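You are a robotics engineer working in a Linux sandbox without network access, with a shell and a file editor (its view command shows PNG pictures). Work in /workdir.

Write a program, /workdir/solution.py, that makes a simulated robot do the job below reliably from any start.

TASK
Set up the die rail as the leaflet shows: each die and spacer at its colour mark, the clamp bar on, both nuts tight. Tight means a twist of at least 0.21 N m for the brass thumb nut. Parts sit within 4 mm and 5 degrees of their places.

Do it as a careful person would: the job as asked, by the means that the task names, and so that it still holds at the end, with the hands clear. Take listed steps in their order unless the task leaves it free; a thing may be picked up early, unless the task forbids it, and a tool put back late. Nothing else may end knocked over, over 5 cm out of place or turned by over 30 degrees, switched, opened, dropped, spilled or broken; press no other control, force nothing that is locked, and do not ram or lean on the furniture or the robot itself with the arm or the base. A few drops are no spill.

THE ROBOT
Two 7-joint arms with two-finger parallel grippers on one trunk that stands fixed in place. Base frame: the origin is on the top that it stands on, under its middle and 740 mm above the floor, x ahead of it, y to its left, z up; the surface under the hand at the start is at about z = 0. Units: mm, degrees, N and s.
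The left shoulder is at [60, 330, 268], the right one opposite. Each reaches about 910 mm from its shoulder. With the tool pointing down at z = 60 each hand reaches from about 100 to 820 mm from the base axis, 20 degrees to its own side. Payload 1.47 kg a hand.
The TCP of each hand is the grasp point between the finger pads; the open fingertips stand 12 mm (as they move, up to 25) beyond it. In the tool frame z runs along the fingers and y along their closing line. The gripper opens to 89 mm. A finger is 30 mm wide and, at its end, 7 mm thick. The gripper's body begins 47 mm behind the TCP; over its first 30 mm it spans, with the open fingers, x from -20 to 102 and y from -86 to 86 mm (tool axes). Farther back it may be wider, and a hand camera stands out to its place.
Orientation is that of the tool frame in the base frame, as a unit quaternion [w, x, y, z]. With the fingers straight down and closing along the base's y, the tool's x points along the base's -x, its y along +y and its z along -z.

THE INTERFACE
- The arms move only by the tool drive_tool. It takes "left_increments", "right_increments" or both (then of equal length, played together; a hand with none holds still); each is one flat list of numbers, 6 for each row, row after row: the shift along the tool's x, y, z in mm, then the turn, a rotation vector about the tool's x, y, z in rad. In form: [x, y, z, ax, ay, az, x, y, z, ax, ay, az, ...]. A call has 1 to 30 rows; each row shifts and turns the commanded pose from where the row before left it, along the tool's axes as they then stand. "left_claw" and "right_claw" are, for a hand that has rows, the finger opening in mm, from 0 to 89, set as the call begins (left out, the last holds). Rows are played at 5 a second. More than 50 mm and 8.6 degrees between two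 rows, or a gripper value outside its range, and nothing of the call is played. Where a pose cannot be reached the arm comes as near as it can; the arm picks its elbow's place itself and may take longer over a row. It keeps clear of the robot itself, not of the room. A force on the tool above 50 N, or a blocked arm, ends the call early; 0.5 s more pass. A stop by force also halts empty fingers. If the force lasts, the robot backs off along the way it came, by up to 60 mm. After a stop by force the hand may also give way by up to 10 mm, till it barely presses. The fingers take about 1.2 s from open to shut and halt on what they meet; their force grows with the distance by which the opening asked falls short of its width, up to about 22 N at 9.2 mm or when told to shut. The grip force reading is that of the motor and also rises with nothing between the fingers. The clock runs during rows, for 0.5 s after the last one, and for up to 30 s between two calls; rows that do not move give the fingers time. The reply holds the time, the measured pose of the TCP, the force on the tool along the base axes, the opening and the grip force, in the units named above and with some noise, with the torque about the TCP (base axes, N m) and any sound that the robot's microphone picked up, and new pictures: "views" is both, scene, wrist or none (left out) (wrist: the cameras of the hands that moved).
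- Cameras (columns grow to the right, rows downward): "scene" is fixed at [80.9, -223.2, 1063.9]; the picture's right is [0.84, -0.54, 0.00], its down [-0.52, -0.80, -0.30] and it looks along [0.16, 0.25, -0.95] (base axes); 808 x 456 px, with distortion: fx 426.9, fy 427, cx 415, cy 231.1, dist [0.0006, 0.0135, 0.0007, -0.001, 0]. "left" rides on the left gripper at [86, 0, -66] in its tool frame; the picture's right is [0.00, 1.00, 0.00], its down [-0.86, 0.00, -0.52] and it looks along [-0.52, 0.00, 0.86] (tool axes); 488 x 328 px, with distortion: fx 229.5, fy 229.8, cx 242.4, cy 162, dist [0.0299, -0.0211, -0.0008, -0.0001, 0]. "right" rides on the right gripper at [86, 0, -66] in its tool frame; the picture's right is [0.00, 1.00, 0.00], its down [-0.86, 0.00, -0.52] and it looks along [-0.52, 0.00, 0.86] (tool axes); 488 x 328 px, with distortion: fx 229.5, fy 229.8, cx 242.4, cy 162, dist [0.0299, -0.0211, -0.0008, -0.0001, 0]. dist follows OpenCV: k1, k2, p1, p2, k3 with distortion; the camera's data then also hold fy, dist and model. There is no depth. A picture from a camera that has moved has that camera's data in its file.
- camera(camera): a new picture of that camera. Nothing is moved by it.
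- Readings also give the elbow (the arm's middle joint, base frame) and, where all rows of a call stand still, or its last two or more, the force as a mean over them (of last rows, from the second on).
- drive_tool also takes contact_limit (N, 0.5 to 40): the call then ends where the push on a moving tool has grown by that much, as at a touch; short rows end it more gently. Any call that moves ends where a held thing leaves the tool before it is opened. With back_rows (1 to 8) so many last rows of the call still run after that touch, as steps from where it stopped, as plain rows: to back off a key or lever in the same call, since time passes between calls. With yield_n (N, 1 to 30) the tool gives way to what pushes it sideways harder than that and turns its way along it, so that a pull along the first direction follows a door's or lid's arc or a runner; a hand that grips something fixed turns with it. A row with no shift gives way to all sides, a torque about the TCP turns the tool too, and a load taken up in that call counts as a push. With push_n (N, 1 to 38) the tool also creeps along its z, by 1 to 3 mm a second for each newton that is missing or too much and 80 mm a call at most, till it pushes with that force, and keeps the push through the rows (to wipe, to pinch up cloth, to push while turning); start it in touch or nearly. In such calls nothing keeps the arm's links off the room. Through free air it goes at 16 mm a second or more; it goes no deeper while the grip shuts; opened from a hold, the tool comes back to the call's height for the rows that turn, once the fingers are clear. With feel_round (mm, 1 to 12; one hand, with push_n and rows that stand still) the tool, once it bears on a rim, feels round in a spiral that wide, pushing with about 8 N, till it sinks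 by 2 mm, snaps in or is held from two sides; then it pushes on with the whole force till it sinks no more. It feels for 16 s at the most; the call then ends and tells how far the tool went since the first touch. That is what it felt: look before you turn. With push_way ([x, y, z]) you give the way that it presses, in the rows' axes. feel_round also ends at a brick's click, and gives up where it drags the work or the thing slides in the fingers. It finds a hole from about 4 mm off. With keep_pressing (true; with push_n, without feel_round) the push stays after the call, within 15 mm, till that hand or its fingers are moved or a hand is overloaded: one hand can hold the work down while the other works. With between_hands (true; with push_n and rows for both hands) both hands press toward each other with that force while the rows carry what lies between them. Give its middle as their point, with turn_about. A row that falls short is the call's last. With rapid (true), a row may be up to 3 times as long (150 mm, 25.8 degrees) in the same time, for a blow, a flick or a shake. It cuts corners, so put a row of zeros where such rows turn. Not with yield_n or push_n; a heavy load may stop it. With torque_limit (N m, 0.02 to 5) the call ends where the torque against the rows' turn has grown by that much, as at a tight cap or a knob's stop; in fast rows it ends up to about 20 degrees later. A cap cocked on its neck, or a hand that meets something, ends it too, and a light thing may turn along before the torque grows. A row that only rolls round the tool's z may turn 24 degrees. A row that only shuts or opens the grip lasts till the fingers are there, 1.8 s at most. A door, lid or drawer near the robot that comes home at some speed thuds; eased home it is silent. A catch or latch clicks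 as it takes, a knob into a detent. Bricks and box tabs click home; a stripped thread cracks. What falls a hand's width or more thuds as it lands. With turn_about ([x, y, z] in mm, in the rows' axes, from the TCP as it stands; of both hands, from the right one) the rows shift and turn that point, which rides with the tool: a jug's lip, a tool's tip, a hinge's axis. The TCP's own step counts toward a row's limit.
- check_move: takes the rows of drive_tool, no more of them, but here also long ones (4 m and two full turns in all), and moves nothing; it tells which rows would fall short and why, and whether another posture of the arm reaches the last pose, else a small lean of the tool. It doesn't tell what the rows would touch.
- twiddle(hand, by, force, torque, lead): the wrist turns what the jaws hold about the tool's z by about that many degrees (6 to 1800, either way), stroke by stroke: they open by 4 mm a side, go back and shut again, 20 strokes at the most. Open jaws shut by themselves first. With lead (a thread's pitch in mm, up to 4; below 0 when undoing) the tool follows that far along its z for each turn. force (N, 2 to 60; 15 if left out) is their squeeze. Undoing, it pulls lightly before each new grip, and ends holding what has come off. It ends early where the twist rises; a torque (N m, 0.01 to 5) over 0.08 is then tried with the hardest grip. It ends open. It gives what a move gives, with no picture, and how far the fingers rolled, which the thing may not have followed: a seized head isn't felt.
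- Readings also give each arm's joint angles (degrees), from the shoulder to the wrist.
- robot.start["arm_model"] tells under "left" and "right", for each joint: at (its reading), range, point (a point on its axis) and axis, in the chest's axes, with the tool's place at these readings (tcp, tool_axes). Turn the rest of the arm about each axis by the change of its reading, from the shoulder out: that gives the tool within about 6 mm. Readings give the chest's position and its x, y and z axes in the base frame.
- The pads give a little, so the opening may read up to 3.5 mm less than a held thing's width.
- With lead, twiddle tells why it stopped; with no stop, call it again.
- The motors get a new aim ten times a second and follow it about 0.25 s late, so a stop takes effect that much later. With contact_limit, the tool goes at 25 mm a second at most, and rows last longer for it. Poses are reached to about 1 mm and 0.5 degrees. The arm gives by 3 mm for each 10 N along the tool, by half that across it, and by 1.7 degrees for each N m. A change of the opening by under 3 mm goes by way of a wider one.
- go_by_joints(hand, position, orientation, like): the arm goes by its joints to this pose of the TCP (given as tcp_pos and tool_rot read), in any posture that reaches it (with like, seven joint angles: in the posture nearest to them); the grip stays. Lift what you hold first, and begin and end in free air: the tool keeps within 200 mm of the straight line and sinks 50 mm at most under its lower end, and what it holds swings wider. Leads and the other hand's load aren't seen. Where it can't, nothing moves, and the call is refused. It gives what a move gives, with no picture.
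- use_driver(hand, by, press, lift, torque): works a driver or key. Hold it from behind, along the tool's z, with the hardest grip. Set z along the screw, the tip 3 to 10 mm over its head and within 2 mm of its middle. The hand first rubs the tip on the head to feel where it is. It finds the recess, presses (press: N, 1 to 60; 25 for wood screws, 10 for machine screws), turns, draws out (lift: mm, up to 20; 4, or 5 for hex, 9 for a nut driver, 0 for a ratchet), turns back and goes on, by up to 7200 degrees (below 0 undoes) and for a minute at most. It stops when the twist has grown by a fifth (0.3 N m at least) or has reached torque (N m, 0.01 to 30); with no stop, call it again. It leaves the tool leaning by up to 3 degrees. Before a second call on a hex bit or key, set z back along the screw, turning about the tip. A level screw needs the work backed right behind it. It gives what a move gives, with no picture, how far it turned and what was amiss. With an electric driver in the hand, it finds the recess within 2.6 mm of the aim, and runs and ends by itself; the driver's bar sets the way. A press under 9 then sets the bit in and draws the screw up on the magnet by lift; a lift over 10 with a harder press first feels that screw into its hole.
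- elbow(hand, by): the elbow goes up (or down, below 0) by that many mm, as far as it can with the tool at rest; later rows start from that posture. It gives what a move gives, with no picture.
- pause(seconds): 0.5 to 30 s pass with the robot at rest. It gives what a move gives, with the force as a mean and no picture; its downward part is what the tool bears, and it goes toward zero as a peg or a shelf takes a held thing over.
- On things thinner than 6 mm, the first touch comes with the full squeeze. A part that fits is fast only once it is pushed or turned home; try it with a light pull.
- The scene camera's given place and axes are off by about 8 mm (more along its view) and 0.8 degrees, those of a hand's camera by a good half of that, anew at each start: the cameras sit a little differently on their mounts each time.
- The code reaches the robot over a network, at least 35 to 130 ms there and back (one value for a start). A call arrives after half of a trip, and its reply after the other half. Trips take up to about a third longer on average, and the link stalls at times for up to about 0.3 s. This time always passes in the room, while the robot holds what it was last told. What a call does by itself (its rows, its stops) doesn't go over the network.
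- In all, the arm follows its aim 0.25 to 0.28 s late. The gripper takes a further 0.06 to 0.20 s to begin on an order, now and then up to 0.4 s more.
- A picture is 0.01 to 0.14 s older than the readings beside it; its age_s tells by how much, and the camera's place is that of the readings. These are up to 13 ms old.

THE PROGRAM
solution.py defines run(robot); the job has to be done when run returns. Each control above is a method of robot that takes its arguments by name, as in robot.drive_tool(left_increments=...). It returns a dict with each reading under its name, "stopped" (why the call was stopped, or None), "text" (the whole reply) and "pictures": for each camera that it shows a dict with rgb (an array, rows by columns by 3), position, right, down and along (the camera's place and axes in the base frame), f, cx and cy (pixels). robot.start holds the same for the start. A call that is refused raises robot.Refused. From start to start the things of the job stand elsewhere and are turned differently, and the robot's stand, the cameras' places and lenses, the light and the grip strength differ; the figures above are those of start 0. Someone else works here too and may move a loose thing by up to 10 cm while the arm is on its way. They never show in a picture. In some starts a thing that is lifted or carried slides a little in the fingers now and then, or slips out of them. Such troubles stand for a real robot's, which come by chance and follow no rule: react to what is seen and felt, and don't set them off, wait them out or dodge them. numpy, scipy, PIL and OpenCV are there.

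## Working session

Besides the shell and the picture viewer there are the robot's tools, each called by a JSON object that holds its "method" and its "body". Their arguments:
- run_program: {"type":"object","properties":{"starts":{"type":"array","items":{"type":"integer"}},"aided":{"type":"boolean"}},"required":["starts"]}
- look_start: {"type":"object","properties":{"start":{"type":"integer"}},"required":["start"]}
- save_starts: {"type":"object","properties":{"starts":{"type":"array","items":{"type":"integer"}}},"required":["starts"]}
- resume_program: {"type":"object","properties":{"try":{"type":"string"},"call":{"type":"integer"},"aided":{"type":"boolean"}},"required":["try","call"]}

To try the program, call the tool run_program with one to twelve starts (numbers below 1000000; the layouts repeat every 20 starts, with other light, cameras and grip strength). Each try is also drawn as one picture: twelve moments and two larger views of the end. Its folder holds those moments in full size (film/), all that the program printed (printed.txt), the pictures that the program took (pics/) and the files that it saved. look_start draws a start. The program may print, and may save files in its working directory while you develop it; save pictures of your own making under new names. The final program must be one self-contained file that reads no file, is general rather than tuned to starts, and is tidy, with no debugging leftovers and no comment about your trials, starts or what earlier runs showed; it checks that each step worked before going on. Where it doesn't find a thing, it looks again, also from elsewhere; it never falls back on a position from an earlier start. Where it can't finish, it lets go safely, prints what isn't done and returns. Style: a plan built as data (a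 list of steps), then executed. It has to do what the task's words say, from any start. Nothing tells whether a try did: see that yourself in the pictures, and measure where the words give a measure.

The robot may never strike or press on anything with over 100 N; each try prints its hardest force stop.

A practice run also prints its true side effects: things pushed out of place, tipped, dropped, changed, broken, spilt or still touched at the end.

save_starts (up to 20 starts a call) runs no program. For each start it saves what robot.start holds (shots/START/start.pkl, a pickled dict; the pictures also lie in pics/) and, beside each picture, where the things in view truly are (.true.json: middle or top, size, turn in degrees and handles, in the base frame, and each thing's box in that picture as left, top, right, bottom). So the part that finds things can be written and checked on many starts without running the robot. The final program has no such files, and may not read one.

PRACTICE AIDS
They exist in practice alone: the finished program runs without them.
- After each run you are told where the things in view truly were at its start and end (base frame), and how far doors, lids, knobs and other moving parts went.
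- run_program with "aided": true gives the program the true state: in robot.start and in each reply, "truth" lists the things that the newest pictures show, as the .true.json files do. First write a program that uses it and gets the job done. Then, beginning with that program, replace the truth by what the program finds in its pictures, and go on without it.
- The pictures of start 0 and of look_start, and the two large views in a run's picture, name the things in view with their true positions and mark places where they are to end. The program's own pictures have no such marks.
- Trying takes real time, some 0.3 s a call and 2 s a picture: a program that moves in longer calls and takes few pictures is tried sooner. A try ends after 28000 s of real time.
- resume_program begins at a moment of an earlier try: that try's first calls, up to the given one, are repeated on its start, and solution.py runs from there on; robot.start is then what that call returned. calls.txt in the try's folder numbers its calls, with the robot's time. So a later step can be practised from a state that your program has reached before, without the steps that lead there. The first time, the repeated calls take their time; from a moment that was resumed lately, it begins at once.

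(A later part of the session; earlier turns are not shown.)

View /workdir/runs/052_start139/film.png

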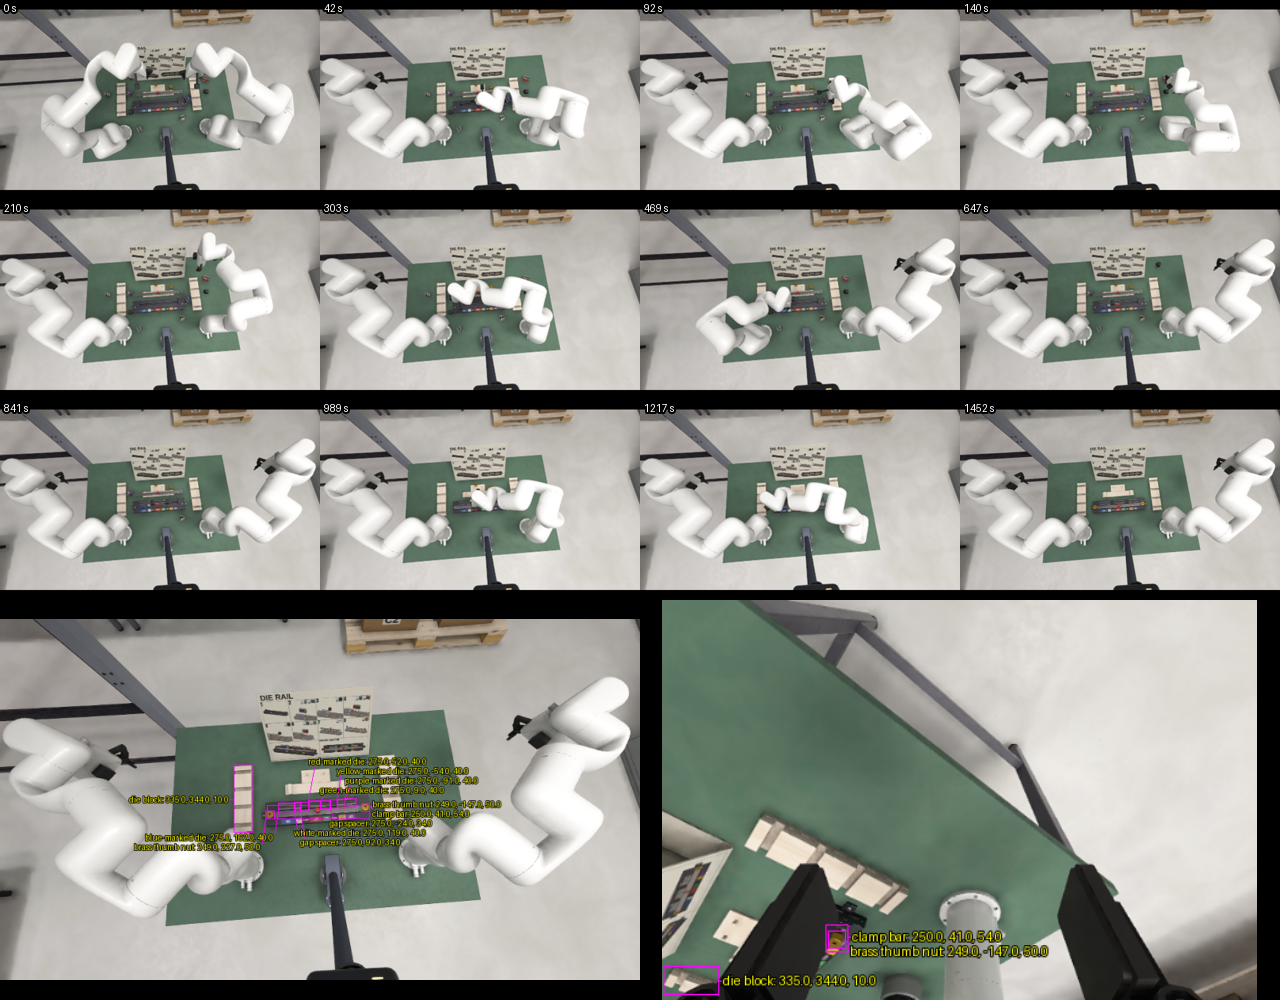

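```bash
cd /workdir; md5sum solution.py; python3 -m py_compile solution.py && echo compiles; grep -nE "open\(|pickle|np\.load|imread|truth" solution.py; grep -nE -i "twiddle|TIGHT" solution.py | cut -c1-170
```

```text
9c9081cbc3abeb0f819642229aca8e1a  solution.py
compiles
1:"""Set up the die rail: seat six dies and two spacers, lay the clamp bar on, tighten both nuts.
573:# From the widest way to the tightest: the room wanted round the hand and round the links, and how far the way may cut
628:    def reach(self, arm, goals, cloud, onward=(), tightest=0):
631:        tightness = np.zeros(valid.shape)
635:                tightness[valid] = np.maximum(tightness[valid], 8 - self.body_room(arm, there, cloud))
636:                valid[valid] = reached & (self.link_room(arm, there) > 8) & (tightness[valid] <= tightest)
637:        strain = (abs(joints[..., 2]) / 40 + np.maximum(0, abs(joints[..., 6]) - 140) / 20 + tightness / 3
1471:        joints, costs = self.reach(arm, tools, gripper(width).cloud, passing(tools, width)[1:], tightest=24)
1741:TWIST, LEAST_TWIST = 0.28, 0.23     # N m; a nut is tight from 0.21 on
1860:            stopped = arm.call("twiddle", hand=arm.side, by=720, lead=PITCH, torque=torque)
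1871:            raise Trouble("the thumb nut did not come tight")
1890:           ("screw the first nut tight", "screw_nut", (-1,)),
1891:           ("screw the second nut tight", "screw_nut", (1,)),
```

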